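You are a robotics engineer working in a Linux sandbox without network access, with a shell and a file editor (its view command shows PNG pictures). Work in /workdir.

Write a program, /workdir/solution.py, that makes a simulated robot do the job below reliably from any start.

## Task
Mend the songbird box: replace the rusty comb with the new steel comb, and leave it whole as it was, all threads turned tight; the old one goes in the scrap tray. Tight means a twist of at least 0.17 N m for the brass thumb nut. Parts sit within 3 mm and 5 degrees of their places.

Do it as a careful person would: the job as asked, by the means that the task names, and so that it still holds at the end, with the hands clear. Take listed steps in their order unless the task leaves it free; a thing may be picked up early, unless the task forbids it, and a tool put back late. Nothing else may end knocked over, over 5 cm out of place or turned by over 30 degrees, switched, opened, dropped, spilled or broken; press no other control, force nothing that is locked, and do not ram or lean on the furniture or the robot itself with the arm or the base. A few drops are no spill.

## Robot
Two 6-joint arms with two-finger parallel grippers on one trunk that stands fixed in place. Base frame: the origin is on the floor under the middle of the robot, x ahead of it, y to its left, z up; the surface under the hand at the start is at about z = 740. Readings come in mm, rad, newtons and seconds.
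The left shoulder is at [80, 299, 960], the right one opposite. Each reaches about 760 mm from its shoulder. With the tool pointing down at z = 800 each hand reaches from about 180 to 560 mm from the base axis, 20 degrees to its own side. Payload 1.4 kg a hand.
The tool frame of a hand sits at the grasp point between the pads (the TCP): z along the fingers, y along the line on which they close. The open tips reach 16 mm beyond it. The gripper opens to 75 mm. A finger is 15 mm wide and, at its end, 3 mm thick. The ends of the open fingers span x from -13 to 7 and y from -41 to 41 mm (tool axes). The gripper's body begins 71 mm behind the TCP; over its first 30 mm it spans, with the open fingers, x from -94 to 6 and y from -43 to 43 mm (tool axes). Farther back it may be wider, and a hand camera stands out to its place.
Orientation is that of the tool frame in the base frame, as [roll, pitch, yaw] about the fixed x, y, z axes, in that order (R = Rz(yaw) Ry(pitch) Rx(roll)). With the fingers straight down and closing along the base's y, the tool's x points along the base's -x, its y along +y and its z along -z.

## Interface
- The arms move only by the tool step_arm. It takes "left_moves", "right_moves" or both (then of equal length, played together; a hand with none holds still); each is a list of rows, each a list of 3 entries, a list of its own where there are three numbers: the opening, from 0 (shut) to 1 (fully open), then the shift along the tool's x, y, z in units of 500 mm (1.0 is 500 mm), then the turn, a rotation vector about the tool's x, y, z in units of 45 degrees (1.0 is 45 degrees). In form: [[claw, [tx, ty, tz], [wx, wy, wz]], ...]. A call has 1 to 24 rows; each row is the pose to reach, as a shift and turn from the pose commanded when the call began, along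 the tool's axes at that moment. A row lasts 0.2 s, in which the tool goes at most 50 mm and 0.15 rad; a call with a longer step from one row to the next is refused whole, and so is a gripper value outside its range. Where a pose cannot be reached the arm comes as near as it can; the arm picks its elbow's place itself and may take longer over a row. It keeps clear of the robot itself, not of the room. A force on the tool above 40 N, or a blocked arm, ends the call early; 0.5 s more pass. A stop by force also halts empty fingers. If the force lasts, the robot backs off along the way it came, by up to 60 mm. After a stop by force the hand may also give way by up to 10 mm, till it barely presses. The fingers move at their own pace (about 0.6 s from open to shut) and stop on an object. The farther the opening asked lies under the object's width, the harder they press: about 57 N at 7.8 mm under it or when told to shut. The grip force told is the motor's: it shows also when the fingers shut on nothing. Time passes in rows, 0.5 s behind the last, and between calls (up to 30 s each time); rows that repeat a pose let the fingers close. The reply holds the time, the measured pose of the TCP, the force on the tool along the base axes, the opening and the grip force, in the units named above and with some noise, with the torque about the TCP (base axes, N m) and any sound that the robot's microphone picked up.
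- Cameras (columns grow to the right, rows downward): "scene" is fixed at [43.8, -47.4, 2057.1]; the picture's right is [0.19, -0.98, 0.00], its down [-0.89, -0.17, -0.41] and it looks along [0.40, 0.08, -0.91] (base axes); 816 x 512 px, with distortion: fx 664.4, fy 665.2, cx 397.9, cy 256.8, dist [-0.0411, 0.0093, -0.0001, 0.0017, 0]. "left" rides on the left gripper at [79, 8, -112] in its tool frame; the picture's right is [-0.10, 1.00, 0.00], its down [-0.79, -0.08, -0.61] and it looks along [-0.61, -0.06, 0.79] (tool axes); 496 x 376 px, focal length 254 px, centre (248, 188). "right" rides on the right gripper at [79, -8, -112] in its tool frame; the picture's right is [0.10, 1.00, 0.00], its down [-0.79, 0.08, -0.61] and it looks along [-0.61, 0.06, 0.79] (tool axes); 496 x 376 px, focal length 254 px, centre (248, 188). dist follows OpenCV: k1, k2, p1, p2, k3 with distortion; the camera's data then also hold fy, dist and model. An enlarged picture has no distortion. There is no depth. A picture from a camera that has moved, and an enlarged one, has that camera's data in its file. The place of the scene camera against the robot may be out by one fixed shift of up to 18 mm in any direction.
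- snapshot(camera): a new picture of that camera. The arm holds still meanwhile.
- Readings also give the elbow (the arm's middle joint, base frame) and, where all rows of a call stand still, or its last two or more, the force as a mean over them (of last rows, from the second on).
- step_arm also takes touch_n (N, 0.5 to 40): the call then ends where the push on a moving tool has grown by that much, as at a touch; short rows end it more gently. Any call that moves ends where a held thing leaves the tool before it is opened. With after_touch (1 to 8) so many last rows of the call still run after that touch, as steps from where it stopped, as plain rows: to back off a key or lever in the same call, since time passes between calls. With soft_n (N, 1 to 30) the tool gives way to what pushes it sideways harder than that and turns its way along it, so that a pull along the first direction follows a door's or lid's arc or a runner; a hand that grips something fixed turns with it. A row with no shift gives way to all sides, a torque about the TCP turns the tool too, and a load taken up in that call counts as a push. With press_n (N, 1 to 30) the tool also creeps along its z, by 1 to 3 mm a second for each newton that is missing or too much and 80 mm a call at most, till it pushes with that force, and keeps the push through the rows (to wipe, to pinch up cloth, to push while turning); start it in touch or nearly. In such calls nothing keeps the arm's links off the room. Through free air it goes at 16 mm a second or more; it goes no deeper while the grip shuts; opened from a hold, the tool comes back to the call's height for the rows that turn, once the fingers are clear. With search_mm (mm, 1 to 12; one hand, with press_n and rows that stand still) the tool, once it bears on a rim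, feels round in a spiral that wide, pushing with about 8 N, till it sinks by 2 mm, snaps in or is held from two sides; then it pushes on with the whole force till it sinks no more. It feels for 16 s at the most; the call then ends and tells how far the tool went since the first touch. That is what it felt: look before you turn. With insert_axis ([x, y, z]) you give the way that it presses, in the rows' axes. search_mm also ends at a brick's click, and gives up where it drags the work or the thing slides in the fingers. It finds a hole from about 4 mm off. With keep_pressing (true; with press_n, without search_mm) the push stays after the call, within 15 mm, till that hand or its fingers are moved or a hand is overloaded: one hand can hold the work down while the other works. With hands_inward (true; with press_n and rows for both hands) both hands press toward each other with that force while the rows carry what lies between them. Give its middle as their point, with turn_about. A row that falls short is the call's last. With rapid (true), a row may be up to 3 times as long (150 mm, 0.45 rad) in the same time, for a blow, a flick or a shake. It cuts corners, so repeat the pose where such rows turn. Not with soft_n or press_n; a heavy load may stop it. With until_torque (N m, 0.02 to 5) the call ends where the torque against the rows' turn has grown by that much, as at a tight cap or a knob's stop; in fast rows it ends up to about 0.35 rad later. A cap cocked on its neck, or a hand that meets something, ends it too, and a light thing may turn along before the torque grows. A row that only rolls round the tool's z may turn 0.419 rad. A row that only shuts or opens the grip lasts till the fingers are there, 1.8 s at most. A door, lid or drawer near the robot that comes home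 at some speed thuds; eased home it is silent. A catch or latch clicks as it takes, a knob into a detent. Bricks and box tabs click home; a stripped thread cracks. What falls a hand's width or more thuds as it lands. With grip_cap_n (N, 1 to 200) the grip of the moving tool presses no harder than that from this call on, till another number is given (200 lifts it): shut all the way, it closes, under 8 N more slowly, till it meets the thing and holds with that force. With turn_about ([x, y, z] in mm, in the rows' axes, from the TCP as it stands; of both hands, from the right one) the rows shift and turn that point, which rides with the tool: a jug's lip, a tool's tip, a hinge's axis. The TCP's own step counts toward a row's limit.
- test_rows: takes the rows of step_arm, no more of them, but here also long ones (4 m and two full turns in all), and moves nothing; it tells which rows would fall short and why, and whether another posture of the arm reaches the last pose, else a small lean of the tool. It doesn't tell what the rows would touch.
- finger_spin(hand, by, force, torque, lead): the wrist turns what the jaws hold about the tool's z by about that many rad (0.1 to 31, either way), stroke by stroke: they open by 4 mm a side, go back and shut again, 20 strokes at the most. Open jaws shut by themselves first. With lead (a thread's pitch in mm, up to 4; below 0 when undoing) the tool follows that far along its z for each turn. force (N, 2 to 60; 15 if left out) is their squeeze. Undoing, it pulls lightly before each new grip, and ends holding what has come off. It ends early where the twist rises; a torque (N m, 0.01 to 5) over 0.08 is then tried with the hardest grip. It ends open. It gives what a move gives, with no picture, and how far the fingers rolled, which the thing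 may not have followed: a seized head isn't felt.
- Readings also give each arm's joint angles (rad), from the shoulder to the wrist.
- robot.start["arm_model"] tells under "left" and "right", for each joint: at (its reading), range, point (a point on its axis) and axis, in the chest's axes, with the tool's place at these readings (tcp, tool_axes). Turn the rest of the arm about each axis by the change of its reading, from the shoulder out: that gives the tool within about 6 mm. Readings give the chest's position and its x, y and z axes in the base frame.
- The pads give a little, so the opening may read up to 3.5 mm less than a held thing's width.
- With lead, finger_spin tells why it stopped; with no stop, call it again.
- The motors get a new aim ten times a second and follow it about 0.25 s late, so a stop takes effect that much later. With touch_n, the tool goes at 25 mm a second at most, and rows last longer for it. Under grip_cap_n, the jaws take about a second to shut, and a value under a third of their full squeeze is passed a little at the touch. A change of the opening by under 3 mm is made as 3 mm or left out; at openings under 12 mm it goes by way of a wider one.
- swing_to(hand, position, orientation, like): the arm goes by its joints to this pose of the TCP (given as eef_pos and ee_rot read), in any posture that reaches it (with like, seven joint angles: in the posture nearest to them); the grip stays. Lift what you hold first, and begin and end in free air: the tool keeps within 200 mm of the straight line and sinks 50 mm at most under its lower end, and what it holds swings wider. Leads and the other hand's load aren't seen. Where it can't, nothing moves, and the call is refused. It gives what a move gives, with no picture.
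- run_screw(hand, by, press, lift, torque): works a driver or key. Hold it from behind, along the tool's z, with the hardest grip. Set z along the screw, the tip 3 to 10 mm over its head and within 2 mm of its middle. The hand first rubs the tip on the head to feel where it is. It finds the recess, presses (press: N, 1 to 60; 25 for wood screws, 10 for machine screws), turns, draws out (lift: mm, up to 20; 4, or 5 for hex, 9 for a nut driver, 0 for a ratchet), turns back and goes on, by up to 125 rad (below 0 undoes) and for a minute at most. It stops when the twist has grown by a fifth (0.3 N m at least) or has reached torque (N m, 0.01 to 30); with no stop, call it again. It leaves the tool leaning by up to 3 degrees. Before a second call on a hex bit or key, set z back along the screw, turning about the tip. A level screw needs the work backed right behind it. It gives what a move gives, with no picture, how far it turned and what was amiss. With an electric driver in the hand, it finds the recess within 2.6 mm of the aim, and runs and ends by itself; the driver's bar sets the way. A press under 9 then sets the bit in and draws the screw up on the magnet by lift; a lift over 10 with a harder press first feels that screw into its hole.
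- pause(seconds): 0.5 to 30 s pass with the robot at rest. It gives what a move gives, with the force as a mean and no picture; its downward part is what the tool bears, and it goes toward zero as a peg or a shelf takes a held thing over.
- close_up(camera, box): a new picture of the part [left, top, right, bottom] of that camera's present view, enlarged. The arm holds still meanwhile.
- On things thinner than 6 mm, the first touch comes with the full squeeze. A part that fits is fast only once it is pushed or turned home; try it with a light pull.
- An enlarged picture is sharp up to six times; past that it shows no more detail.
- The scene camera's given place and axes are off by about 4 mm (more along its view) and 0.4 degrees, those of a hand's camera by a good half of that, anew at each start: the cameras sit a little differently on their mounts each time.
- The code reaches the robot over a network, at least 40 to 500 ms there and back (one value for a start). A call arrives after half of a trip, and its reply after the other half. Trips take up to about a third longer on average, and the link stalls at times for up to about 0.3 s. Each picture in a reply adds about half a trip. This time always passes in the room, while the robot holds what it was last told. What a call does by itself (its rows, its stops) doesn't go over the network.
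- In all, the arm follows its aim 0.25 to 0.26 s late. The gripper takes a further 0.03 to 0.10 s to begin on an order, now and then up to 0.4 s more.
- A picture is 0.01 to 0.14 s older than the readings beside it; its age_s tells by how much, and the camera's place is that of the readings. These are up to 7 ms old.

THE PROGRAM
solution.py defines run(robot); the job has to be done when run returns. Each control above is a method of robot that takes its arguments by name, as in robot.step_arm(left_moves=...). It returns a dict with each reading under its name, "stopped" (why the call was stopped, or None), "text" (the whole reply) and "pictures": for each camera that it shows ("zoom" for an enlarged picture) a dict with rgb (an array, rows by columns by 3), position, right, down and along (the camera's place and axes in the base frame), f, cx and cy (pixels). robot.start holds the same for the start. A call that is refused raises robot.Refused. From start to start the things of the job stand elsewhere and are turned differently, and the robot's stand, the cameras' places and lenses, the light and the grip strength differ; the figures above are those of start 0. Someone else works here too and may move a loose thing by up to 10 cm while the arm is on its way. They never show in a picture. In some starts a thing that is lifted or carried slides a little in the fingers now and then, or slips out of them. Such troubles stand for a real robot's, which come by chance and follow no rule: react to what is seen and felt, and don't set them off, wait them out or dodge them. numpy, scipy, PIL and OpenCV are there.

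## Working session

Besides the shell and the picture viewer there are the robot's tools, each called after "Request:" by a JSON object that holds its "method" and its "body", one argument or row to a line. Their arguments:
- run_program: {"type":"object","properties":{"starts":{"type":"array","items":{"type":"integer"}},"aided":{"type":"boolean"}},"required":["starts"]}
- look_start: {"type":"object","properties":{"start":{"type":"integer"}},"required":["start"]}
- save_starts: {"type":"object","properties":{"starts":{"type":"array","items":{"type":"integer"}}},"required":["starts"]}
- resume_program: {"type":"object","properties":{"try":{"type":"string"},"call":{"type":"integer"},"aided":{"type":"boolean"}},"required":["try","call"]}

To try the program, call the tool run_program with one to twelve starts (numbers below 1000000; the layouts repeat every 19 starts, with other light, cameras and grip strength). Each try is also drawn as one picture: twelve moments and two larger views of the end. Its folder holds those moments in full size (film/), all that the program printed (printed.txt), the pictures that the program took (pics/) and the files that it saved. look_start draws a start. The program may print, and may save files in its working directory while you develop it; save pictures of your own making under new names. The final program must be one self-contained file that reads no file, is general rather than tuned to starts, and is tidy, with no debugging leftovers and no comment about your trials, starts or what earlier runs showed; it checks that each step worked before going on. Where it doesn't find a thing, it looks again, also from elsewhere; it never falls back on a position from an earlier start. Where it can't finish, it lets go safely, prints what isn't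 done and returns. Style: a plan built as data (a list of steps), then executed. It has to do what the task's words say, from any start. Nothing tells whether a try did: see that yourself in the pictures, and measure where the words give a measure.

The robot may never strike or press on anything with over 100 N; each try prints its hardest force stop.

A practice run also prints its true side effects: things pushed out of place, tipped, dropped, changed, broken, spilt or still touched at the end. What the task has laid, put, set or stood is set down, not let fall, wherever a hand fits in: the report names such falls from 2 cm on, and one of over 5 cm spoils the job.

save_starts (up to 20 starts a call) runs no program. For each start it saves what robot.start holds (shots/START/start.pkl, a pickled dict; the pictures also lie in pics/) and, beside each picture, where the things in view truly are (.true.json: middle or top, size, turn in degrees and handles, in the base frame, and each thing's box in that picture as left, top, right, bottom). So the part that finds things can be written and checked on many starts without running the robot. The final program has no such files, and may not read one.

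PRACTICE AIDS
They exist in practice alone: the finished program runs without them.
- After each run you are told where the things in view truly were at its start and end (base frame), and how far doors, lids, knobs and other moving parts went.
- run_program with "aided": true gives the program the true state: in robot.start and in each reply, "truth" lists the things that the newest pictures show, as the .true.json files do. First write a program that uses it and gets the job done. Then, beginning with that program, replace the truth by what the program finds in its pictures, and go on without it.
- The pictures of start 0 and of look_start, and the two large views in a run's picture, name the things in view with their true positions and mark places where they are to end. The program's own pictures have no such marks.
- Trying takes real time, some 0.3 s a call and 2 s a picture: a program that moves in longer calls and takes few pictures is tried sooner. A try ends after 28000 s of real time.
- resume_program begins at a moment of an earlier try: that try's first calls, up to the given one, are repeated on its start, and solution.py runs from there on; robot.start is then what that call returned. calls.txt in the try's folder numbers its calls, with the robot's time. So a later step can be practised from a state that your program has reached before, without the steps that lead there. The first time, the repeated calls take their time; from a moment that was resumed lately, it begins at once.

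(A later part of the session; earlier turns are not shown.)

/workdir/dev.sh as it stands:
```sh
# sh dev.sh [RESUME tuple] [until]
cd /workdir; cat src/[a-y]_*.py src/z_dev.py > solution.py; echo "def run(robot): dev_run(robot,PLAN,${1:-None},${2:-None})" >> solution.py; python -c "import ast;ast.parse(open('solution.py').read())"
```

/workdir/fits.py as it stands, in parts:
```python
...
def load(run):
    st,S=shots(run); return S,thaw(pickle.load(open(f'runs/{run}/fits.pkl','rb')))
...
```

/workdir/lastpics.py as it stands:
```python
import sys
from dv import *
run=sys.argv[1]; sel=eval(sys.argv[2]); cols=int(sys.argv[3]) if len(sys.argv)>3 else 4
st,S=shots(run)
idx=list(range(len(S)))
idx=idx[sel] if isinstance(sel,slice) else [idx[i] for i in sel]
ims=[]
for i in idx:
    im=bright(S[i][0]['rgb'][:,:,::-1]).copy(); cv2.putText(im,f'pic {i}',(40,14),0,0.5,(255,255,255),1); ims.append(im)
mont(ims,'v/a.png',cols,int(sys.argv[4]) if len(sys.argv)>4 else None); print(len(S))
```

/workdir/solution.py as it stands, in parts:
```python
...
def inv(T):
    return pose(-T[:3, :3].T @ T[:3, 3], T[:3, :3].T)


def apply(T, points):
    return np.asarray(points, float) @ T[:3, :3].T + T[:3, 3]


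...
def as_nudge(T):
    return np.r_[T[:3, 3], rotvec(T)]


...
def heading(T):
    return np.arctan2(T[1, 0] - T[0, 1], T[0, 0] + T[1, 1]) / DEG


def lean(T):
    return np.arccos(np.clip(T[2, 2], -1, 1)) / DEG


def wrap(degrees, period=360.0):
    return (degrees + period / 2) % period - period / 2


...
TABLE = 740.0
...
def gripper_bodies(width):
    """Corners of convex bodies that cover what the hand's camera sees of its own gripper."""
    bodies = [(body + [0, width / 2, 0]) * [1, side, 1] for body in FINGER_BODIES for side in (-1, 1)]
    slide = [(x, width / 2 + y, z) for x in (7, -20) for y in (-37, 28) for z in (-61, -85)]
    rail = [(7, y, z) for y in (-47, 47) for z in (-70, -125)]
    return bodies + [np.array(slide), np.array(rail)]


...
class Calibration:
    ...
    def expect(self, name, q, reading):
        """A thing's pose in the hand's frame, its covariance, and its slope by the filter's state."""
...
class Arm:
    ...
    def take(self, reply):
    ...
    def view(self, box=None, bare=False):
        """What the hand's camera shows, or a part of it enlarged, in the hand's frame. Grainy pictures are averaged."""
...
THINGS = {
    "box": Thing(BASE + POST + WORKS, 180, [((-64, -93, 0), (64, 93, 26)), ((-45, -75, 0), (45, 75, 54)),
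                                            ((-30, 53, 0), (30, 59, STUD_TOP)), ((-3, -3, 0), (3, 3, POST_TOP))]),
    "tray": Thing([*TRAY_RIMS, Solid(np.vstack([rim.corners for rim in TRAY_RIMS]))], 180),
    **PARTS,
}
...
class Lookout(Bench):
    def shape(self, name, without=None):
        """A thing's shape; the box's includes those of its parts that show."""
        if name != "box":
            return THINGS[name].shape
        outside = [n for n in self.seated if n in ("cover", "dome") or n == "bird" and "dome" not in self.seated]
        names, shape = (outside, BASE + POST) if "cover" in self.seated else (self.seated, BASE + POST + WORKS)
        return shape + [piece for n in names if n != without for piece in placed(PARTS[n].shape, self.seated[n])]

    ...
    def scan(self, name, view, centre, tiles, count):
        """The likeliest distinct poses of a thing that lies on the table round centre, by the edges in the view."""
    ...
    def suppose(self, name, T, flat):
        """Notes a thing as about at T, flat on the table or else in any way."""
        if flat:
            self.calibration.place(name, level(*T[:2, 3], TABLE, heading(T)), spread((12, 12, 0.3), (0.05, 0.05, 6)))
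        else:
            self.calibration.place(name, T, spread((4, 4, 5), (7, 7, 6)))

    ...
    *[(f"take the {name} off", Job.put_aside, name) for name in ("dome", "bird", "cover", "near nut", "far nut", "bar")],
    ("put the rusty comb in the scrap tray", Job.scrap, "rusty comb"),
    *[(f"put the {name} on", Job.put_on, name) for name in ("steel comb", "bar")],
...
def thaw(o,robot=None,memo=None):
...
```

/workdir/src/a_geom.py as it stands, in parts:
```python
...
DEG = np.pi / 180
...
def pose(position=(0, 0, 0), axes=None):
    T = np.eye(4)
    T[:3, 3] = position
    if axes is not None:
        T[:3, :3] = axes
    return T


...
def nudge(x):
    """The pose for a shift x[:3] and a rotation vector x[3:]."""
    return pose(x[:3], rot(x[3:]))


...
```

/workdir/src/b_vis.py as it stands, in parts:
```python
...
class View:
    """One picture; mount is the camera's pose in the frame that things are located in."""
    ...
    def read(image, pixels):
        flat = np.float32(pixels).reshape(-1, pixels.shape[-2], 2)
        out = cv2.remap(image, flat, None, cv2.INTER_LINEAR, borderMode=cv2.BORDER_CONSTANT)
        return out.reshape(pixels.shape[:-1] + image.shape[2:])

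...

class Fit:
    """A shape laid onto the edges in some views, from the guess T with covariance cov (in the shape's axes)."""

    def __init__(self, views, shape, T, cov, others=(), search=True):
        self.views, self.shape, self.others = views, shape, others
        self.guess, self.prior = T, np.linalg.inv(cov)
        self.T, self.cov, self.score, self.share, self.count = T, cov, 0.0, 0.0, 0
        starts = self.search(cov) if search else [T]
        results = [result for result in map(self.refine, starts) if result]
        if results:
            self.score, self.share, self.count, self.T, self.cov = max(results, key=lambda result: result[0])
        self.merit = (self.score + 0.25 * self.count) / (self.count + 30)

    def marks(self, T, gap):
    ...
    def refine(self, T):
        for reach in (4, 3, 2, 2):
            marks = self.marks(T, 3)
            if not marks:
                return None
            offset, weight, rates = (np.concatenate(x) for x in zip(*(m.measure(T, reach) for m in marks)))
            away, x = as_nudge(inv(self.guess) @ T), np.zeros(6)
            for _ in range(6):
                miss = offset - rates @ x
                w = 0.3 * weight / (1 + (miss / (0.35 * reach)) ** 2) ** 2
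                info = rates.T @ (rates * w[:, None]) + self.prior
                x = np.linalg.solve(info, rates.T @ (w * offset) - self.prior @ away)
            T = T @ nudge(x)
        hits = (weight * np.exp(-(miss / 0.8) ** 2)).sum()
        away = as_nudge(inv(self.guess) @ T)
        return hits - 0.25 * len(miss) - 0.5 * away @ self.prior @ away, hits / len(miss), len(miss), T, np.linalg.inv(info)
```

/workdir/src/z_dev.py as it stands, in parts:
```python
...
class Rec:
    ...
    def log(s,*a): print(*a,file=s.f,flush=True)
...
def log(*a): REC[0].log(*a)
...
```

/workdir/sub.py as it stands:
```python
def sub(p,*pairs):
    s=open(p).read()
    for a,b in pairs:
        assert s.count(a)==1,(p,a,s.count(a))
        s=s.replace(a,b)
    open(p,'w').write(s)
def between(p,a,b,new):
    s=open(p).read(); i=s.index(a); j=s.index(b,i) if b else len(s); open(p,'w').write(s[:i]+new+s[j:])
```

```bash
cd /workdir && cat > t10.py <<'E'
"aim vs reading round the settle calls"
import sys,pickle,glob,re
exec(open('src/a_geom.py').read())
np.set_printoptions(precision=1,suppress=True,linewidth=170)
def track(run):
    L=pickle.load(open(f'runs/{run}/log.pkl','rb'))
    P=lambda r: pose(r['left_eef_pos'],Rotation.from_euler('xyz',r['left_ee_rot']).as_matrix())
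    aim=P(L[0][2]); out=[]
    for i,(n,kw,r,_) in enumerate(L):
        if n!='step_arm' or 'left_moves' not in kw: continue
        row=kw['left_moves'][-1]; new=aim@nudge(np.r_[np.array(row[1])*500,np.array(row[2])*45*DEG])
        if r['stopped'] or 'out of reach' in r['text']: new=P(r)
        out.append(dict(i=i,n=len(kw['left_moves']),t=r['t'],aim=new[:3,3],step=new[:3,3]-aim[:3,3],p=np.array(r['left_eef_pos']),w=r['left_gripper_width'],F=np.array(r['left_contact_force']))); aim=new
    return out
if __name__=='__main__':
    for run,a,b in (('025_start115',327,341),('025_start117',180,189),('025_start119',256,266),('025_start119',309,315),('024_start108',54,62)):
        print(run)
        for o in track(run):
            if a<=o['i']<=b: print(' ',o['i'],o['n'],round(o['t'],1),'step',o['step'],'p-aim',o['p']-o['aim'],'p',o['p'],o['w'])
E
python t10.py
```

```text
025_start115
  327 4 520.1 step [ -0.2   1.7 -32.9] p-aim [ 1.3 -0.8  4.6] p [529.3 191.1 832.6] 27.7
  332 3 523.9 step [  0.1   0.6 -11.4] p-aim [ 1.8 -0.4  4.4] p [529.9 192.  820.9] 27.7
  337 2 527.4 step [-1.   0.1 -2.7] p-aim [ 1.6 -0.   3.7] p [528.7 192.5 817.5] 27.7
  338 2 528.7 step [-0.3 -0.2 -0.7] p-aim [ 0.5 -0.1  0.9] p [527.2 192.2 814.1] 27.7
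  339 2 529.9 step [ 0.6 -0.   1.4] p-aim [-0.3  0.  -0.5] p [527.  192.3 814.1] 27.7
  340 3 531.5 step [0. 0. 0.] p-aim [-0.4  0.3 -0.6] p [526.9 192.6 814. ] 17.1
  341 5 533.5 step [-0.4  0.3 11.4] p-aim [-1.3 -0.5 -9.3] p [525.7 192.1 816.6] 17.1
025_start117
  180 4 302.6 step [ -5.7   4.  -30.8] p-aim [-0.8 -1.5 -1.5] p [549.2 201.3 838.3] 37.2
  183 4 304.6 step [  2.5  -0.1 -17.7] p-aim [ 0.5 -1.4  3.6] p [552.9 201.3 825.7] 37.2
  186 2 306.8 step [-0.   0.7 -2.2] p-aim [ 0.9 -1.9  3.3] p [553.3 201.4 823.2] 37.2
  187 2 307.8 step [-0.3  0.6 -0.7] p-aim [-0.5 -2.  -1.4] p [551.6 201.9 817.9] 37.2
  188 2 308.9 step [0.7 0.3 2.5] p-aim [ 1.4 -2.1  1.3] p [554.2 202.2 823.1] 37.2
  189 5 310.6 step [-4.  -8.7  2.6] p-aim [ 1.1 -0.4  1.6] p [549.9 195.2 826. ] 37.2
025_start119
  256 4 470.0 step [ -1.1  -0.2 -32.7] p-aim [-4.5  0.2  2.5] p [472.4 245.3 826.9] 28.1
  259 3 472.5 step [ -0.2   0.  -11.3] p-aim [-3.6  1.   2.9] p [473.1 246.1 816. ] 28.1
  262 2 474.8 step [ 2.2 -0.2 -1.8] p-aim [-4.6 -0.2  0. ] p [474.2 244.7 811.3] 28.1
  263 2 476.0 step [1.5 0.7 1. ] p-aim [-5.7 -0.2 -1.4] p [474.6 245.4 810.8] 28.1
  264 2 477.1 step [1.2 0.3 1.3] p-aim [-6.4 -0.2 -1.7] p [475.2 245.7 811.8] 28.1
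  265 3 478.7 step [0. 0. 0.] p-aim [-6.2 -0.2 -1.9] p [475.4 245.7 811.6] 17.0
  266 5 479.8 step [-6.9 -0.7 -0. ] p-aim [0. 0. 0.] p [474.7 245.2 813.5] 15.1
025_start119
  309 3 546.2 step [ -0.2   0.2 -12.3] p-aim [ 0.6 -1.4  0.7] p [598.9 406.8 769.2] 31.2
  311 2 547.9 step [-0.4  1.  -0.7] p-aim [ 3.3 -2.8  3.3] p [601.2 406.4 771.1] 31.2
  312 2 549.0 step [-1.8  1.2 -1.8] p-aim [ 3.7 -2.3  2.2] p [599.8 408.1 768.2] 31.2
  313 2 550.2 step [-0.9  0.2 -0.1] p-aim [ 3.4 -2.7  3.6] p [598.6 407.9 769.5] 31.2
  314 3 551.7 step [0. 0. 0.] p-aim [ 4.5 -2.4  3. ] p [599.7 408.2 768.9] 17.3
  315 6 553.7 step [ 4.5 -2.4 14.9] p-aim [-3.2 -2.1 -9.5] p [596.5 406.1 771.3] 17.3
024_start108
  54 4 106.9 step [ -0.8  -1.  -32.2] p-aim [-0.8  0.4 -3.4] p [532.4 142.5 911.5] 31.0
  57 7 110.5 step [ -0.5  -0.6 -43.6] p-aim [0.5 0.6 1.3] p [533.2 142.1 872.6] 31.0
  60 2 113.1 step [-0.5 -0.7 -1. ] p-aim [1.2 0.5 0.4] p [533.4 141.3 870.8] 31.0
  61 3 115.0 step [0. 0. 0.] p-aim [ 0.1  0.1 -1.5] p [532.3 140.9 868.9] 29.4
  62 2 116.2 step [ 0.1  0.1 -1.5] p-aim [-0.5 -0.7 -0.5] p [531.8 140.2 868.4] 29.4
```

```bash
cd /workdir && cat > t11.py <<'E'
import glob,re,collections,numpy as np
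W=collections.defaultdict(list); pulls=[]
for d in sorted(glob.glob('runs/02[1-9]_start*')):
    L=open(d+'/dbg.txt').read().split('\n'); prev=None; w=None
    for i,l in enumerate(L):
        if l.startswith('== step'): step=l.split(': ',1)[1]
        m=re.match(r'#(\d+) (\d+)r .*p=\[(.*?)\].* w=([\d.]+)',l)
        if m:
            z=float(m[3].split(',')[2]); w=float(m[4])
            if prev and prev[0]=='13' and m[2]=='5' and 'nut off' in step: 
                nxt=next(x for x in L[i+1:] if x.startswith('#'))
                pulls.append((round(z-prev[1],1),'free' if ' 11r' not in nxt and ' 10r' not in nxt else 'no'))
            prev=(m[2],z)
        m=re.match(r'  inspect (\w+ ?\w*) fit',l)
        if m: W[m[1]].append(w)
for k,v in W.items(): print(k,len(v),np.percentile(v,[0,2,10,50,90,98,100]))
print(sorted(pulls))
E
python t11.py; for s in 116 123; do grep -B14 -A22 "out of reach" runs/025_start$s/dbg.txt | grep -v "grain\|^#" | cut -c1-150; done
```

```text
dome 98 [16.9 16.9 17.  17.  17.2 17.2 17.2]
bird 84 [17.5   17.566 17.6   17.7   17.9   17.9   17.9  ]
cover 84 [31.1 31.1 31.1 31.2 31.3 31.4 31.4]
near nut 81 [22.7  22.76 22.9  23.   23.8  23.8  23.8 ]
far nut 85 [22.8   22.868 23.    23.5   23.8   23.8   23.8  ]
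bar 92 [14.8 14.8 14.8 15.1 15.3 17.1 17.1]
rusty comb 34 [17.  17.  17.  17.1 17.2 17.2 17.2]
steel comb 74 [17.  17.  17.1 17.4 17.5 17.6 17.6]
[(0.2, 'no'), (0.3, 'no'), (0.4, 'no'), (0.7, 'no'), (0.7, 'no'), (0.8, 'no'), (0.9, 'no'), (1.0, 'no'), (6.2, 'no'), (6.6, 'no'), (7.0, 'free'), (7.0, 'no'), (7.2, 'free'), (7.2, 'free'), (7.2, 'free'), (7.3, 'free'), (7.4, 'free'), (7.5, 'free'), (7.7, 'free'), (7.8, 'free'), (7.8, 'free'), (8.2, 'free'), (8.2, 'free'), (8.4, 'free'), (8.4, 'free'), (8.4, 'free'), (8.5, 'free'), (8.6, 'free'), (8.9, 'free'), (8.9, 'free'), (8.9, 'free'), (9.1, 'free'), (9.1, 'free'), (9.3, 'free'), (9.7, 'free'), (9.7, 'free'), (9.9, 'free'), (10.3, 'free'), (10.4, 'free'), (10.9, 'free'), (11.3, 'free'), (11.7, 'free'), (11.8, 'free'), (12.9, 'free'), (13.6, 'free')]
  sight tray fit63 pic[127] share=0.71 n=158 d=[-0.42  1.66 -0.74  0.02  0.09  0.16]
  tray_spot -> (605,-55,744,-19|0) hand -19 0.0s
  inspect rusty comb fit64 pic[129] share=0.60 n=314 d=[-0.05 -0.01  0.08 -0.21 -0.12 -0.12]
  lower [] -> 0.054448273317461826
  sight rusty comb fit65 pic[130] share=0.57 n=390 d=[-1.22 -0.28  0.67  0.15  0.19  0.19]
== step 11 at call 323 real 1004s cpu 43s: put the steel comb on
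!! TROUBLE put the steel comb on the steel comb lies out of reach
== step 11r323 at call 323 real 1013s cpu 52s: recover
    guess False (719,100,746,88|0) -> (718,101,748,92|14) 0.49 257
    guess False (723,113,746,138|0) -> (721,115,736,135|29) 0.32 258
    guess False (719,113,746,102|0) -> (717,110,748,101|14) 0.47 276
    guess False (723,113,746,-88|0) -> (726,116,743,-93|42) 0.26 326
    guess False (719,98,746,81|0) -> (719,101,747,85|16) 0.40 221
    guess False (688,18,746,60|0) -> (694,24,764,65|27) 0.32 253
    guess False (719,98,746,131|0) -> (719,96,740,129|28) 0.32 252
    guess False (719,98,746,-95|0) -> (718,91,752,-94|38) 0.45 275
    guess False (608,-53,746,-18|0) -> (609,-56,744,-19|1) 0.68 344
    guess False (608,-75,746,166|0) -> (607,-78,748,162|19) 0.52 401
    guess False (595,-48,746,159|0) -> (600,-48,746,165|12) 0.27 419
    guess False (599,-22,746,-11|0) -> (604,-18,749,-8|14) 0.39 365
    guess False (725,117,746,138|0) -> (723,115,735,135|29) 0.31 243
    guess False (716,86,746,95|0) -> (716,91,750,96|14) 0.50 250
    guess False (720,108,746,102|0) -> (721,106,745,99|16) 0.43 199
    guess False (725,117,746,-39|0) -> (730,105,759,-43|13) 0.27 356
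    guess False (567,-67,746,67|0) -> (564,-70,752,71|8) 0.37 322
  tray_spot -> (583,68,744,-10|0) hand -10 0.0s
  sight tray fit61 pic[103] share=0.71 n=160 d=[ 1.06  0.83 -0.95  0.04 -0.09  0.08]
  tray_spot -> (583,68,744,-10|0) hand -10 0.0s
  inspect rusty comb fit62 pic[104] share=0.64 n=314 d=[ 0.05 -0.08 -0.06 -0.26 -0.02 -0.11]
  lower [] -> 0.2671253733433332
  sight rusty comb fit63 pic[105] share=0.60 n=384 d=[ 1.51 -0.5   0.15 -0.68 -0.38 -0.  ]
== step 11 at call 274 real 820s cpu 32s: put the steel comb on
!! TROUBLE put the steel comb on the steel comb lies out of reach
== step 11r274 at call 274 real 843s cpu 55s: recover
    guess False (695,31,746,60|0) -> (693,26,751,63|26) 0.49 232
    guess False (628,62,746,67|0) -> (624,57,745,70|21) 0.39 352
    guess False (633,62,746,-124|0) -> (637,55,749,-107|7) 0.35 358
    guess False (642,53,746,-95|0) -> (645,56,741,-98|5) 0.40 376
    guess False (642,497,746,152|0) -> (641,498,745,149|0) 0.64 275
    guess False (643,495,746,152|0) -> (643,496,746,149|1) 0.81 374
  sight steel comb fit64 pic[109] share=0.87 n=374 d=[-0.01 -0.   -0.01 -0.    0.   -0.  ]
  sight steel comb fit65 pic[110] share=0.80 n=629 d=[ 4.41 -0.42  2.5   0.14 -0.14  0.45]
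  sight steel comb fit66 pic[111] share=0.76 n=495 d=[-0.16 -0.71 -1.11  0.12 -0.07 -0.  ]
  sight steel comb fit67 pic[112] share=0.69 n=468 d=[-0.23 -0.06 -0.33  0.04 -0.04 -0.1 ]
```

```bash
cd /workdir && for s in 116 123; do awk '/== step 2 /,/== step 3 /' runs/025_start$s/dbg.txt | grep -v "grain" | cut -c1-120 | awk '!/guess/ || $(NF-1)>0.42'; done; grep -h "sight steel comb" runs/02[145]_start*/dbg.txt | awk '{print $6,$7}' | head -0
```

```text
== step 2 at call 17 real 45s cpu 4s: find the steel comb
#18 18r  t=41 p=[418.2, 408.4, 924.6] F=[2.0, 0.5, 0.1] Tz=0.06 w=0.0 
    guess False (564,770,746,-173|0) -> (564,771,747,-175|12) 0.45 218
    guess False (713,272,746,81|0) -> (711,269,745,81|32) 0.56 227
#23 22r  t=52 p=[579.4, 228.3, 920.5] F=[-3.1, 0.7, -0.9] Tz=-0.01 w=0.0 
    guess False (744,328,746,18|0) -> (748,329,752,19|10) 0.44 406
    guess False (730,209,746,102|0) -> (731,215,745,91|3) 0.43 341
#25 24r  t=59 p=[424.1, 264.4, 897.2] F=[3.1, -0.9, -0.2] Tz=-0.07 w=0.0 
    guess False (603,-115,746,-25|0) -> (602,-119,748,-22|31) 0.56 224
#29 24r  t=70 p=[525.3, -48.7, 968.8] F=[-4.6, 4.6, -1.1] Tz=-0.09 w=0.0 
#30 8r  t=73 p=[517.4, -101.2, 822.9] F=[-2.3, 2.7, 1.1] Tz=0.0 w=0.0 
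    guess False (630,-82,746,60|0) -> (629,-78,766,65|20) 0.52 263
    guess False (630,-86,746,-116|0) -> (631,-86,765,-110|19) 0.53 358
    guess False (572,-77,746,-102|0) -> (569,-76,734,-100|28) 0.47 390
  sight steel comb fit5 pic[16] share=0.63 n=355 d=[-2.74 -3.92  0.09 -0.42 -0.03  2.81]
== step 3 at call 31 real 102s cpu 14s: find the tray
== step 2 at call 17 real 39s cpu 3s: find the steel comb
#18 15r  t=34 p=[419.4, 410.9, 928.2] F=[0.9, -0.5, 1.4] Tz=0.01 w=0.0 
    guess False (669,273,746,81|0) -> (668,273,750,81|34) 0.58 215
    guess False (678,326,746,88|0) -> (678,324,743,90|34) 0.57 238
    guess False (634,252,746,60|0) -> (638,240,755,60|19) 0.53 331
    guess False (634,252,746,95|0) -> (635,252,761,91|35) 0.56 292
  sight steel comb fit5 pic[11] share=0.59 n=264 d=[-3.21 -4.02  4.35  1.04 -0.88  3.37]
== step 3 at call 22 real 56s cpu 8s: find the tray
```

```bash
cd /workdir && for s in 116 123; do awk '/== step 2 /,/== step 3 /' runs/025_start$s/dbg.txt | grep -v "grain" | cut -c1-90 | tail -22; done | awk '!/guess/ || $(NF-1)>0.3' | tail -32; python lastpics.py 025_start123 "[8,9,10,11]" 2 700; cp v/a.png v/b.png;  python lastpics.py 025_start116 "[11,12,13,14,15,16]" 3 500
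```

```text
#23 22r  t=52 p=[579.4, 228.3, 920.5] F=[-3.1, 0.7, -0.9] Tz=-0.01 w=0.0 
    guess False (744,328,746,18|0) -> (748,329,752,19|10) 0.44 406
    guess False (730,209,746,102|0) -> (731,215,745,91|3) 0.43 341
    guess False (721,204,746,-53|0) -> (725,211,755,-65|29) 0.36 444
    guess False (735,209,746,-74|0) -> (744,208,760,-82|9) 0.42 410
#25 24r  t=59 p=[424.1, 264.4, 897.2] F=[3.1, -0.9, -0.2] Tz=-0.07 w=0.0 
    guess False (541,-61,746,102|0) -> (535,-66,738,113|29) 0.35 313
    guess False (572,-79,746,25|0) -> (575,-86,762,21|18) 0.33 230
    guess False (603,-115,746,-25|0) -> (602,-119,748,-22|31) 0.56 224
#29 24r  t=70 p=[525.3, -48.7, 968.8] F=[-4.6, 4.6, -1.1] Tz=-0.09 w=0.0 
#30 8r  t=73 p=[517.4, -101.2, 822.9] F=[-2.3, 2.7, 1.1] Tz=0.0 w=0.0 
    guess False (630,-82,746,60|0) -> (629,-78,766,65|20) 0.52 263
    guess False (630,-86,746,-116|0) -> (631,-86,765,-110|19) 0.53 358
    guess False (572,-77,746,-102|0) -> (569,-76,734,-100|28) 0.47 390
  sight steel comb fit5 pic[16] share=0.63 n=355 d=[-2.74 -3.92  0.09 -0.42 -0.03  2.81]
== step 3 at call 31 real 102s cpu 14s: find the tray
== step 2 at call 17 real 39s cpu 3s: find the steel comb
#18 15r  t=34 p=[419.4, 410.9, 928.2] F=[0.9, -0.5, 1.4] Tz=0.01 w=0.0 
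    guess False (539,474,746,67|0) -> (537,469,748,65|17) 0.34 390
    guess False (552,434,746,159|0) -> (550,439,747,157|20) 0.35 388
    guess False (669,273,746,81|0) -> (668,273,750,81|34) 0.58 215
    guess False (642,335,746,67|0) -> (644,333,755,75|22) 0.41 293
    guess False (678,326,746,88|0) -> (678,324,743,90|34) 0.57 238
    guess False (634,252,746,60|0) -> (638,240,755,60|19) 0.53 331
    guess False (634,252,746,95|0) -> (635,252,761,91|35) 0.56 292
    guess False (647,243,746,-116|0) -> (646,231,764,-119|38) 0.32 355
  sight steel comb fit5 pic[11] share=0.59 n=264 d=[-3.21 -4.02  4.35  1.04 -0.88  3.37]
== step 3 at call 22 real 56s cpu 8s: find the tray
202
269
```

View /workdir/v/b.png

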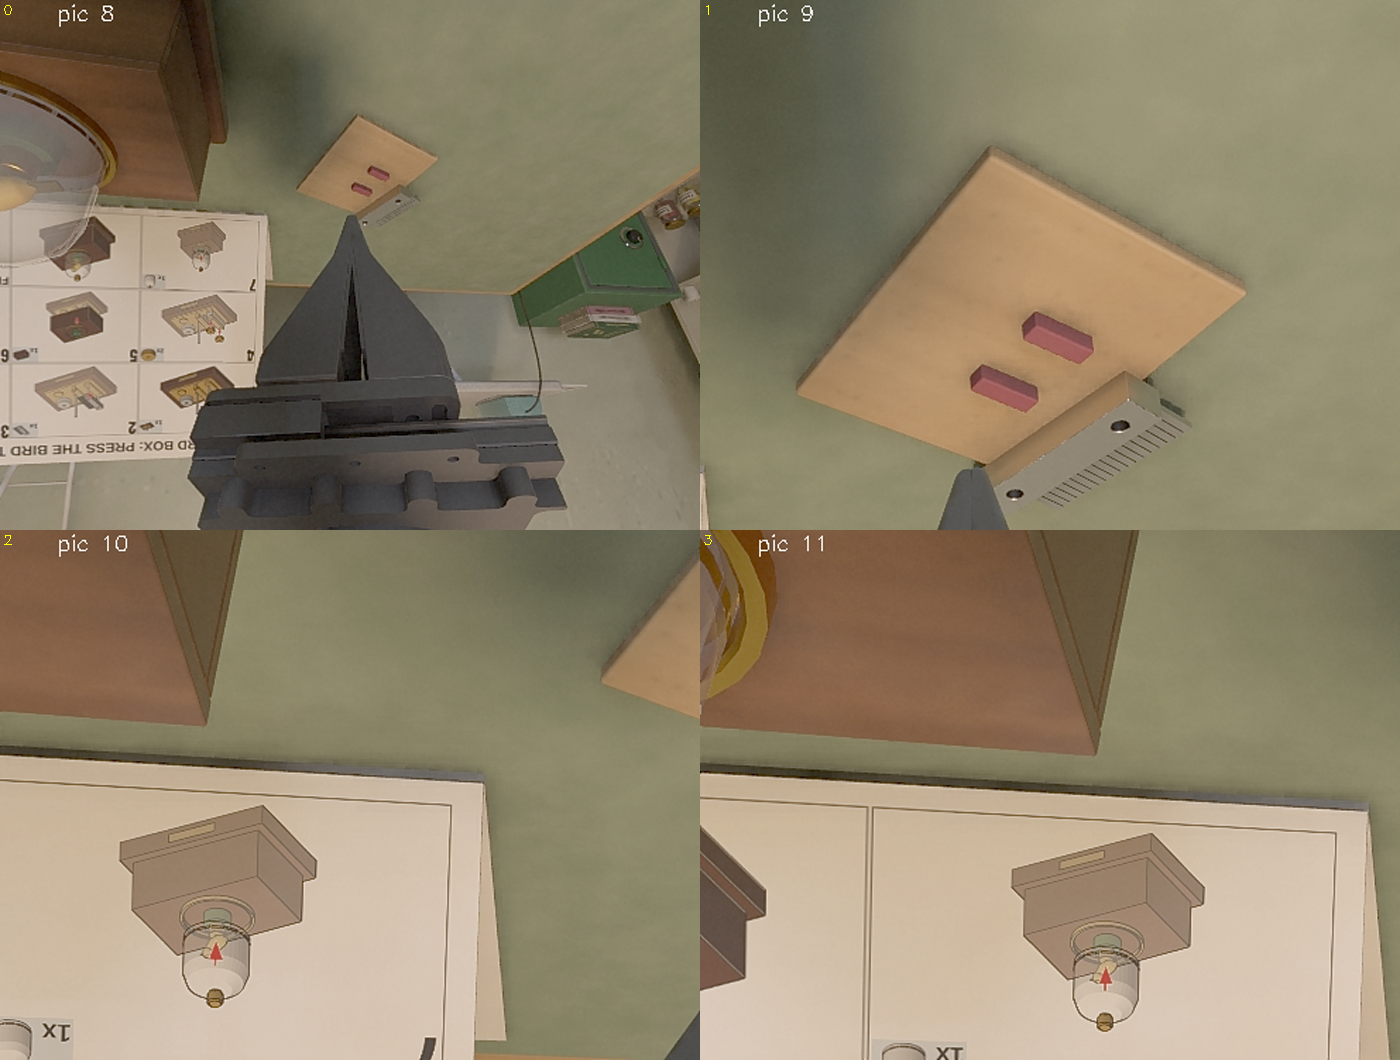

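View /workdir/v/a.png

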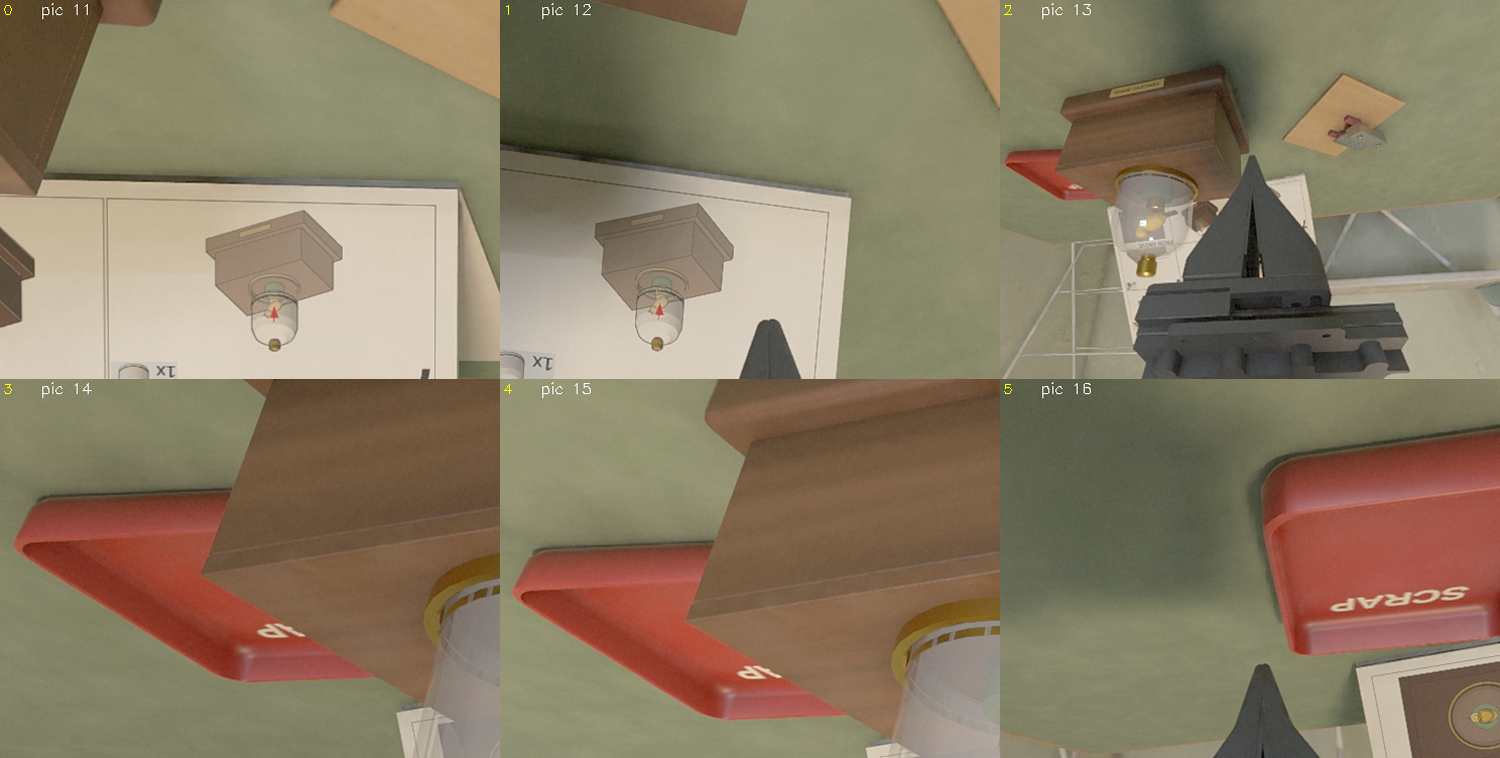

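```bash
cd /workdir && nproc && python - <<'E'
from sub import *
sub('src/b_vis.py',
('''class Fit:
    """A shape laid onto the edges in some views, from the guess T with covariance cov (in the shape's axes)."""
''','''class Fit:
    """A shape laid onto the edges in some views, from the guess T with covariance cov (in the shape's axes).

    Of its count points, share lie on edges; least is that share for the direction in which it is lowest.
    """
'''),
("self.T, self.cov, self.score, self.share, self.count = T, cov, 0.0, 0.0, 0","self.T, self.cov, self.score, self.share, self.least, self.count = T, cov, 0.0, 0.0, 0.0, 0"),
("self.score, self.share, self.count, self.T, self.cov = max(","self.score, self.share, self.least, self.count, self.T, self.cov = max("),
("""        hits = (weight * np.exp(-(miss / 0.8) ** 2)).sum()
        away = as_nudge(inv(self.guess) @ T)
        return hits - 0.25 * len(miss) - 0.5 * away @ self.prior @ away, hits / len(miss), len(miss), T, np.linalg.inv(info)
""","""        hits, away = weight * np.exp(-(miss / 0.8) ** 2), as_nudge(inv(self.guess) @ T)
        turns = np.arange(12) * np.pi / 12
        weights = (np.vstack([m.way for m in marks]) @ [np.cos(turns), np.sin(turns)]) ** 6
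        score = (hits - 0.25).sum() - 0.5 * away @ self.prior @ away
        return score, hits.mean(), (hits @ weights / (weights.sum(axis=0) + 1)).min(), len(hits), T, np.linalg.inv(info)
"""))
E
sh dev.sh; cat > t12.py <<'E'
"replays the close-ups of the search phases: all fits that identify would make"
import sys,glob,re,pickle,os
os.environ['OMP_NUM_THREADS']=os.environ['OPENBLAS_NUM_THREADS']='1'
sys.path.insert(0,'.')
import solution as S
from solution import *
cv2.setNumThreads(1)
S.log=lambda *a:None
def phase(a):
    run,tag,name,n0,n1,true=a
    L=pickle.load(open(f'runs/{run}/log.pkl','rb')); job=thaw(pickle.load(open(f'runs/{run}/ck_{tag}.pkl','rb'))['job']); arm=job.arm; out=[]; last=None
    for i in range(n0+1,n1+1):
        n,kw,r,_=L[i]
        if n=='step_arm': arm.take(r); last=None
        elif 'box' in kw and kw['box']!=last:
            last=kw['box']; p=r['pics']['zoom']; view=View(p,arm.mount,gripper_bodies(arm.width))
            C=arm.T@arm.mount; ray=C[:3,:3]@np.r_[(np.array(view.free.shape[::-1])/2-view.centre)/view.f,1]; c=C[:3,3]+ray*(TABLE+THINGS[name].middle[2]-C[2,3])/ray[2]
            job.lying.discard(name)
            for T in job.scan(name,view,c,1,4):
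                flat=name!='steel comb'
                job.suppose(name,T,flat); f=Fit([view],job.shape(name),*job.calibration.expect(name,arm.q,arm.reading)[:2]); W=arm.T@f.T
                out.append((run,name,i,round(np.linalg.norm(apply(W,THINGS[name].middle)[:2]-true[:2]),1),round(abs(wrap(heading(W)-true[2],THINGS[name].symmetry or 1))),f.merit,f.share,f.least,f.count,lean(W),apply(W,THINGS[name].corners)[:,2].min()-TABLE,np.linalg.norm(C[:3,3]-W[:3,3])))
    return out
if __name__=='__main__':
    jobs=[]
    for d in sorted(glob.glob('runs/02[145]_start*')):
        run=d[5:]; T=open(d+'/dbg.txt').read(); calls={a:int(b) for a,b in re.findall(r'== step (\S+) at call (\d+)',T)}; order=list(calls)
        k=int(run.split('start')[1])%19
        import json
        tr={t['name']:t for f in glob.glob(f'shots/{k}/pics/*.true.json') for t in (lambda j:j if isinstance(j,list) else j.get('things',[]))(json.load(open(f)))}
        for tag,name,tn in (('2','steel comb','steel comb'),('3','tray','scrap tray')):
            if tag in calls and order.index(tag)+1<len(order):
                t=tr[tn]; jobs.append((run,tag,name,calls[tag],calls[order[order.index(tag)+1]],np.r_[t['middle'][:2],t.get('turn',t.get('turned',0))+90]))
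    import multiprocessing as mp
    with mp.Pool(int(os.cpu_count())) as P: R=[x for o in P.map(phase,jobs,1) for x in o]
    pickle.dump(R,open('v/t12.pkl','wb')); print(len(jobs),len(R))
E
ls shots/3/pics; head -c 700 shots/3/pics/*scene*.true.json
```

```text
2
000_left.json
000_left.png
000_left.true.json
000_right.json
000_right.png
000_right.true.json
000_scene.json
000_scene.png
000_scene.true.json
{"time_s": 0.0, "things": [{"name": "songbird box", "centre": [530.0, 140.0, 800.0], "size": [186.0, 128.0, 121.0], "yaw": -90.0, "tilt": 0, "foot_top_z": [740.0, 861.0], "box": [369, 249, 494, 321]}, {"name": "steel comb", "centre": [631.0, 363.0, 752.0], "size": [41.0, 78.0, 13.0], "yaw": 15.0, "tilt": 0, "foot_top_z": [746.0, 759.0], "box": [310, 170, 354, 194]}, {"name": "walnut cover", "centre": [530.0, 140.0, 808.0], "size": [164.0, 106.0, 84.0], "yaw": -90.0, "tilt": 0, "foot_top_z": [766.0, 850.0], "box": [374, 208, 492, 310]}, {"name": "clear dome", "centre": [530.0, 140.0, 882.0], "size": [76.0, 76.0, 96.0], "yaw": -90.0, "tilt": 0, "foot_top_z": [834.0, 930.0], "box": [410, 216, 4
```

```bash
cd /workdir && python - <<'E'
from sub import *
sub('t12.py',("np.r_[t['middle'][:2],t.get('turn',t.get('turned',0))+90]","np.r_[t['centre'][:2],t['yaw']+90]"))
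E
time timeout 570 python t12.py; python - <<'E'
import pickle,numpy as np
R=pickle.load(open('/workdir/v/t12.pkl','rb'))
for name in ('steel comb','tray'):
    X=[r for r in R if r[1]==name]
    T=[r for r in X if r[3]<14 and r[4]<12]; F=[r for r in X if not(r[3]<14 and r[4]<12)]
    best={}
    for r in T:
        if r[5]>best.get((r[0],r[2]),[0]*6)[5]: best[r[0],r[2]]=r
    print(name,'true'); 
    for r in sorted(best.values(),key=lambda r:r[7])[:14]: print('  ',r[0][4:],r[2],r[3],r[4],np.round(r[5:],2))
    print(' n',len(best),'false')
    for r in sorted(F,key=lambda r:-(r[5]+r[7]))[:14]: print('  ',r[0][4:],r[2],r[3],r[4],np.round(r[5:],2))
E
```

```text
42 548
steel comb true
   start117 22 6.5 2 [3.7000e-01 4.2000e-01 2.6000e-01 2.6400e+02 1.1880e+01 3.9600e+00
 3.9748e+02]
   start106 36 3.1 0 [5.500e-01 6.000e-01 2.700e-01 3.640e+02 1.475e+01 8.130e+00 4.057e+02]
   start106 39 8.8 0 [5.700e-01 6.200e-01 3.600e-01 4.200e+02 1.547e+01 8.710e+00 2.584e+02]
   start106 25 5.0 1 [5.0000e-01 5.4000e-01 3.8000e-01 4.5400e+02 1.7370e+01 3.7600e+00
 4.1831e+02]
   start106 28 4.8 1 [4.3000e-01 4.8000e-01 3.8000e-01 3.8900e+02 1.6430e+01 2.6400e+00
 4.2058e+02]
   start106 26 5.1 1 [5.100e-01 5.500e-01 4.300e-01 4.560e+02 1.738e+01 3.860e+00 4.181e+02]
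   start124 26 6.4 0 [4.9000e-01 5.2000e-01 4.4000e-01 4.5000e+02 6.3100e+00 4.0500e+00
 3.8738e+02]
   start120 20 9.1 0 [  0.58   0.62   0.46 415.     0.98   5.34 378.71]
   start124 36 6.8 0 [  0.55   0.59   0.49 434.    10.85   8.27 245.77]
   start117 23 11.3 1 [5.500e-01 6.000e-01 5.100e-01 3.600e+02 2.600e-01 6.120e+00 4.059e+02]
   start107 22 2.1 2 [  0.5    0.53   0.51 451.     3.96   8.8  385.85]
   start117 25 12.0 1 [6.7000e-01 7.2000e-01 5.1000e-01 3.7600e+02 2.4000e-01 6.3800e+00
 2.3495e+02]
   start120 22 6.5 0 [  0.6    0.65   0.52 389.     1.78   6.13 254.61]
   start124 25 8.7 0 [6.1000e-01 6.6000e-01 5.4000e-01 4.3400e+02 1.1410e+01 2.8000e-01
 3.9258e+02]
 n 43 false
   start104 23 15.7 0 [6.7000e-01 7.3000e-01 5.8000e-01 3.4400e+02 1.8000e-01 3.8100e+00
 4.3945e+02]
   start114 20 26.6 179 [  0.56   0.61   0.51 363.     0.93   5.48 421.02]
   start125 24 20.9 179 [  0.55   0.61   0.51 359.    17.67   0.45 244.52]
   start123 21 191.1 60 [  0.51   0.62   0.53 235.    31.34 -20.07 465.68]
   start117 20 151.6 28 [  0.54   0.66   0.5  225.    32.39 -17.55 489.51]
   start107 24 22.5 178 [  0.55   0.62   0.44 334.    22.63  -2.35 234.95]
   start122 20 89.4 132 [ 6.1000e-01  7.5000e-01  3.5000e-01  2.0500e+02  3.1590e+01 -1.6830e+01
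  4.7594e+02]
   start122 22 3.6 179 [  0.49   0.53   0.45 394.     5.24  17.14 227.73]
   start116 22 156.0 44 [ 4.6000e-01  5.7000e-01  4.6000e-01  2.3000e+02  3.1000e+01 -1.2770e+01
  4.8583e+02]
   start105 20 21.3 180 [  0.48   0.53   0.43 367.     9.77  -3.99 396.25]
   start116 31 464.7 150 [5.6000e-01 6.3000e-01 3.3000e-01 3.5800e+02 1.9490e+01 2.0730e+01
 2.5068e+02]
   start114 22 25.3 178 [5.2000e-01 5.8000e-01 3.6000e-01 3.7400e+02 4.2300e+00 2.6500e+00
 2.5613e+02]
   start110 132 18.4 178 [ 5.7000e-01  6.2000e-01  3.0000e-01  4.3400e+02  1.7630e+01 -4.7900e+00
  2.4901e+02]
   start106 30 397.0 44 [ 5.8000e-01  7.4000e-01  2.8000e-01  1.8300e+02  3.0560e+01 -6.8500e+00
  5.2387e+02]
tray true
   start120 30 7.8 1 [ 3.700e-01  4.200e-01  2.800e-01  2.490e+02  4.700e-01 -3.630e+00
  4.566e+02]
   start120 25 7.9 1 [ 3.9000e-01  4.5000e-01  3.2000e-01  2.2300e+02  5.0000e-01 -4.0200e+00
  4.5616e+02]
   start120 27 6.6 1 [3.7000e-01 4.6000e-01 3.4000e-01 1.7600e+02 1.5000e-01 6.8000e-01
 4.5178e+02]
   start124 39 8.3 1 [5.4000e-01 6.1000e-01 3.6000e-01 2.3500e+02 1.0000e-02 1.0000e-01
 4.5991e+02]
   start117 31 8.9 1 [5.5000e-01 6.2000e-01 3.7000e-01 2.5000e+02 1.5000e-01 5.5000e-01
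 2.8459e+02]
   start117 38 10.0 1 [5.4000e-01 6.1000e-01 3.8000e-01 2.4600e+02 1.5000e-01 1.0100e+00
 2.8418e+02]
   start124 41 6.3 0 [ 4.9000e-01  6.3000e-01  3.9000e-01  1.8400e+02  1.0000e-01 -4.4000e-01
  4.5081e+02]
   start115 31 10.1 0 [4.8000e-01 5.3000e-01 4.0000e-01 2.6000e+02 1.1000e-01 4.8000e-01
 4.4638e+02]
   start115 32 10.9 1 [5.1000e-01 6.0000e-01 4.2000e-01 1.7500e+02 1.3000e-01 5.4000e-01
 4.4485e+02]
   start103 26 5.1 0 [6.0000e-01 6.8000e-01 4.3000e-01 2.3700e+02 1.3000e-01 4.6000e-01
 4.4861e+02]
   start106 48 4.5 0 [5.0000e-01 6.0000e-01 4.3000e-01 1.7500e+02 3.6000e-01 2.1200e+00
 4.2676e+02]
   start106 47 4.6 0 [  0.51   0.58   0.43 249.     0.43   2.47 426.64]
   start124 43 8.5 0 [ 5.5000e-01  6.8000e-01  4.3000e-01  1.7800e+02  6.0000e-02 -2.3000e-01
  4.6021e+02]
   start106 43 4.2 0 [  0.49   0.56   0.43 243.     0.58   3.22 424.21]
 n 58 false
   start104 31 14.4 0 [  0.68   0.78   0.68 194.     0.44  -2.67 298.55]
   start104 31 14.4 0 [  0.62   0.79   0.7  194.     0.46  -2.66 298.54]
   start116 34 15.7 0 [ 6.5000e-01  7.4000e-01  5.8000e-01  2.2700e+02  1.4000e-01 -7.4000e-01
  4.6117e+02]
   start116 34 15.5 0 [ 6.0000e-01  7.3000e-01  5.7000e-01  2.2700e+02  9.0000e-02 -5.2000e-01
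  4.6091e+02]
   start110 138 21.1 1 [ 4.500e-01  6.300e-01  5.300e-01  1.870e+02  1.900e-01 -3.290e+00
  3.061e+02]
   start110 136 17.3 89 [5.0000e-01 5.6000e-01 4.5000e-01 2.3800e+02 5.0000e-02 4.4000e-01
 4.3692e+02]
   start118 27 10.5 90 [ 6.3000e-01  7.3000e-01  2.9000e-01  2.1400e+02  1.0400e+00 -1.1030e+01
  3.0252e+02]
   start118 25 8.7 90 [  0.49   0.56   0.41 242.     0.48   2.61 408.98]
   start119 28 17.3 90 [ 6.2000e-01  7.1000e-01  2.7000e-01  2.1600e+02  4.2000e-01 -4.8700e+00
  2.9393e+02]
   start118 25 8.7 90 [  0.47   0.56   0.42 242.     0.53   2.52 409.06]
   start116 34 11.2 90 [ 4.8000e-01  5.4000e-01  4.1000e-01  2.3600e+02  2.0000e-01 -1.2700e+00
  4.5865e+02]
   start107 30 14.5 90 [  0.54   0.62   0.34 216.     0.73  -6.64 292.84]
   start110 136 17.3 89 [4.6000e-01 5.5000e-01 4.1000e-01 2.3800e+02 1.4000e-01 7.1000e-01
 4.3631e+02]
   start118 27 10.6 90 [ 5.8000e-01  7.2000e-01  2.8000e-01  2.1400e+02  1.0100e+00 -1.1290e+01
  3.0288e+02]
real	0m35.883s
user	1m6.326s
sys	0m3.063s
```

```bash
cd /workdir && awk '/== step 7r158/,/== step 8 /' runs/025_start120/dbg.txt | grep -v grain | tail -14 | cut -c1-130;  awk '/== step 14 /,/14r/' runs/025_start120/dbg.txt | grep -v grain | cut -c1-130; grep -h "parking\|== step" runs/025_start120/dbg.txt | cut -c1-90 | head -30; awk '/== step 14r/,/XXX/' runs/025_start120/dbg.txt | grep guess | head -12
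```

```text
  inspect near nut fit40 pic[76] share=0.84 n=220 d=[0.09 0.62 0.42 0.32 0.12 0.  ]
  tray_spot -> (618,-25,744,-16|0) hand -16 0.0s
  tray_spot -> (618,-25,744,-16|0) hand -16 0.0s
  parking -> (470,-30,740,-68|0) hand 21 0.2s
#184 21r  t=354 p=[471.8, -40.8, 786.6] F=[-2.7, 2.4, 0.8] Tz=-0.02 w=23.7 
  inspect near nut fit41 pic[77] share=0.81 n=224 d=[ 0.01 -0.08  0.12  0.31 -0.01 -0.  ]
#186 3r  t=356 p=[472.2, -40.3, 770.1] F=[-0.2, -1.0, 0.8] Tz=0.02 w=23.7 
#187 6r  t=359 p=[471.6, -40.2, 762.6] F=[0.4, -0.6, 3.1] Tz=0.01 w=23.7 
  lower [] -> 0.8723830719796979
#188 3r  t=360 p=[468.0, -39.5, 763.1] F=[4.1, -2.7, 1.5] Tz=-0.01 w=23.7 
#189 3r  t=362 p=[467.2, -38.7, 761.8] F=[1.9, -2.0, 0.1] Tz=-0.02 w=34.6 
#190 5r  t=364 p=[461.0, -35.2, 779.7] F=[-0.4, -0.3, -0.8] Tz=0.0 w=34.6 
  sight near nut fit42 pic[78] share=0.64 n=233 d=[-0.9  -0.09  2.28  0.18 -0.12  0.01]
== step 8 at call 191 real 602s cpu 31s: take the far nut off
== step 14 at call 474 real 1511s cpu 66s: turn the near nut on tight
#475 15r  t=932 p=[501.8, 18.3, 917.8] F=[0.6, -0.4, 0.7] Tz=0.02 w=36.8 left hand out of reach, approached as far as the arm can:
  sight near nut fit108 pic[168] share=0.64 n=267 d=[-0.28 18.37  2.32  0.01 -0.26 -0.02]
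#477 11r  t=936 p=[482.0, -27.8, 777.6] F=[4.7, -4.2, -1.2] Tz=0.07 w=36.8 
  sight near nut fit109 pic[169] share=0.74 n=299 d=[ -0.44 -17.14   1.6   -0.01  -0.08  -0.  ]
#479 4r  t=938 p=[464.5, -34.2, 764.2] F=[-1.1, 1.8, 1.2] Tz=-0.04 w=36.8 
  sight near nut fit110 pic[170] share=0.12 n=365 d=[-0.54  1.2  -0.62  0.   -0.01 -0.  ]
!! TROUBLE turn the near nut on tight the near nut is not where it was
== step 14r480 at call 480 real 1522s cpu 67s: recover
== step 0 at call 0 real 0s cpu 0s: get the arms and the hand's camera ready
== step 1 at call 6 real 12s cpu 1s: find the box
== step 2 at call 17 real 46s cpu 4s: find the steel comb
== step 3 at call 22 real 65s cpu 8s: find the tray
== step 4 at call 32 real 89s cpu 11s: take the dome off
  parking -> (345,90,740,-36|0) hand -36 0.1s
== step 5 at call 55 real 146s cpu 12s: take the bird off
  parking -> (395,240,740,80|0) hand -10 0.1s
== step 6 at call 83 real 239s cpu 15s: take the cover off
  parking -> (395,390,740,15|0) hand 15 0.2s
== step 7 at call 106 real 300s cpu 18s: take the near nut off
== step 7r158 at call 158 real 520s cpu 25s: recover
  parking -> (470,-30,740,-68|0) hand 21 0.2s
== step 8 at call 191 real 602s cpu 31s: take the far nut off
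  parking -> (370,-60,740,-109|0) hand -19 0.1s
== step 9 at call 255 real 856s cpu 42s: take the bar off
  parking -> (295,240,740,-74|0) hand -74 0.2s
== step 10 at call 280 real 910s cpu 45s: put the rusty comb in the scrap tray
== step 11 at call 307 real 972s cpu 48s: put the steel comb on
  parking -> (470,570,740,123|0) hand -57 0.1s
== step 12 at call 365 real 1119s cpu 52s: put the bar on
== step 13 at call 400 real 1206s cpu 56s: turn the far nut on tight
== step 14 at call 474 real 1511s cpu 66s: turn the near nut on tight
== step 14r480 at call 480 real 1522s cpu 67s: recover
== step 14r555 at call 555 real 1628s cpu 76s: recover
== step 14r631 at call 631 real 1732s cpu 86s: recover
== step 14r707 at call 707 real 1834s cpu 96s: recover
== step 14r785 at call 785 real 1943s cpu 107s: recover
    guess True (446,-26,740,0|0) -> (448,-34,740,-0|0) 0.23 190
    guess False (446,-26,740,0|0) -> (446,-32,746,-0|14) 0.15 191
    guess True (678,2,740,0|0) -> (678,10,740,0|0) 0.23 164
    guess False (678,2,740,0|0) -> (681,4,745,0|14) 0.16 160
    guess True (717,131,740,0|0) -> (719,131,740,-0|0) 0.17 156
    guess False (717,131,740,0|0) -> (719,130,741,-0|6) 0.09 149
    guess True (717,131,740,0|0) -> (718,131,740,-0|0) 0.20 160
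    guess False (717,131,740,0|0) -> (718,130,742,-0|6) 0.10 154
    guess True (445,-26,740,0|0) -> (450,-27,740,0|0) 0.26 134
    guess False (445,-26,740,0|0) -> (452,-25,743,0|8) 0.17 133
    guess True (564,8,740,0|0) -> (562,10,740,0|0) 0.24 176
    guess False (564,8,740,0|0) -> (560,9,740,0|15) 0.15 176
```

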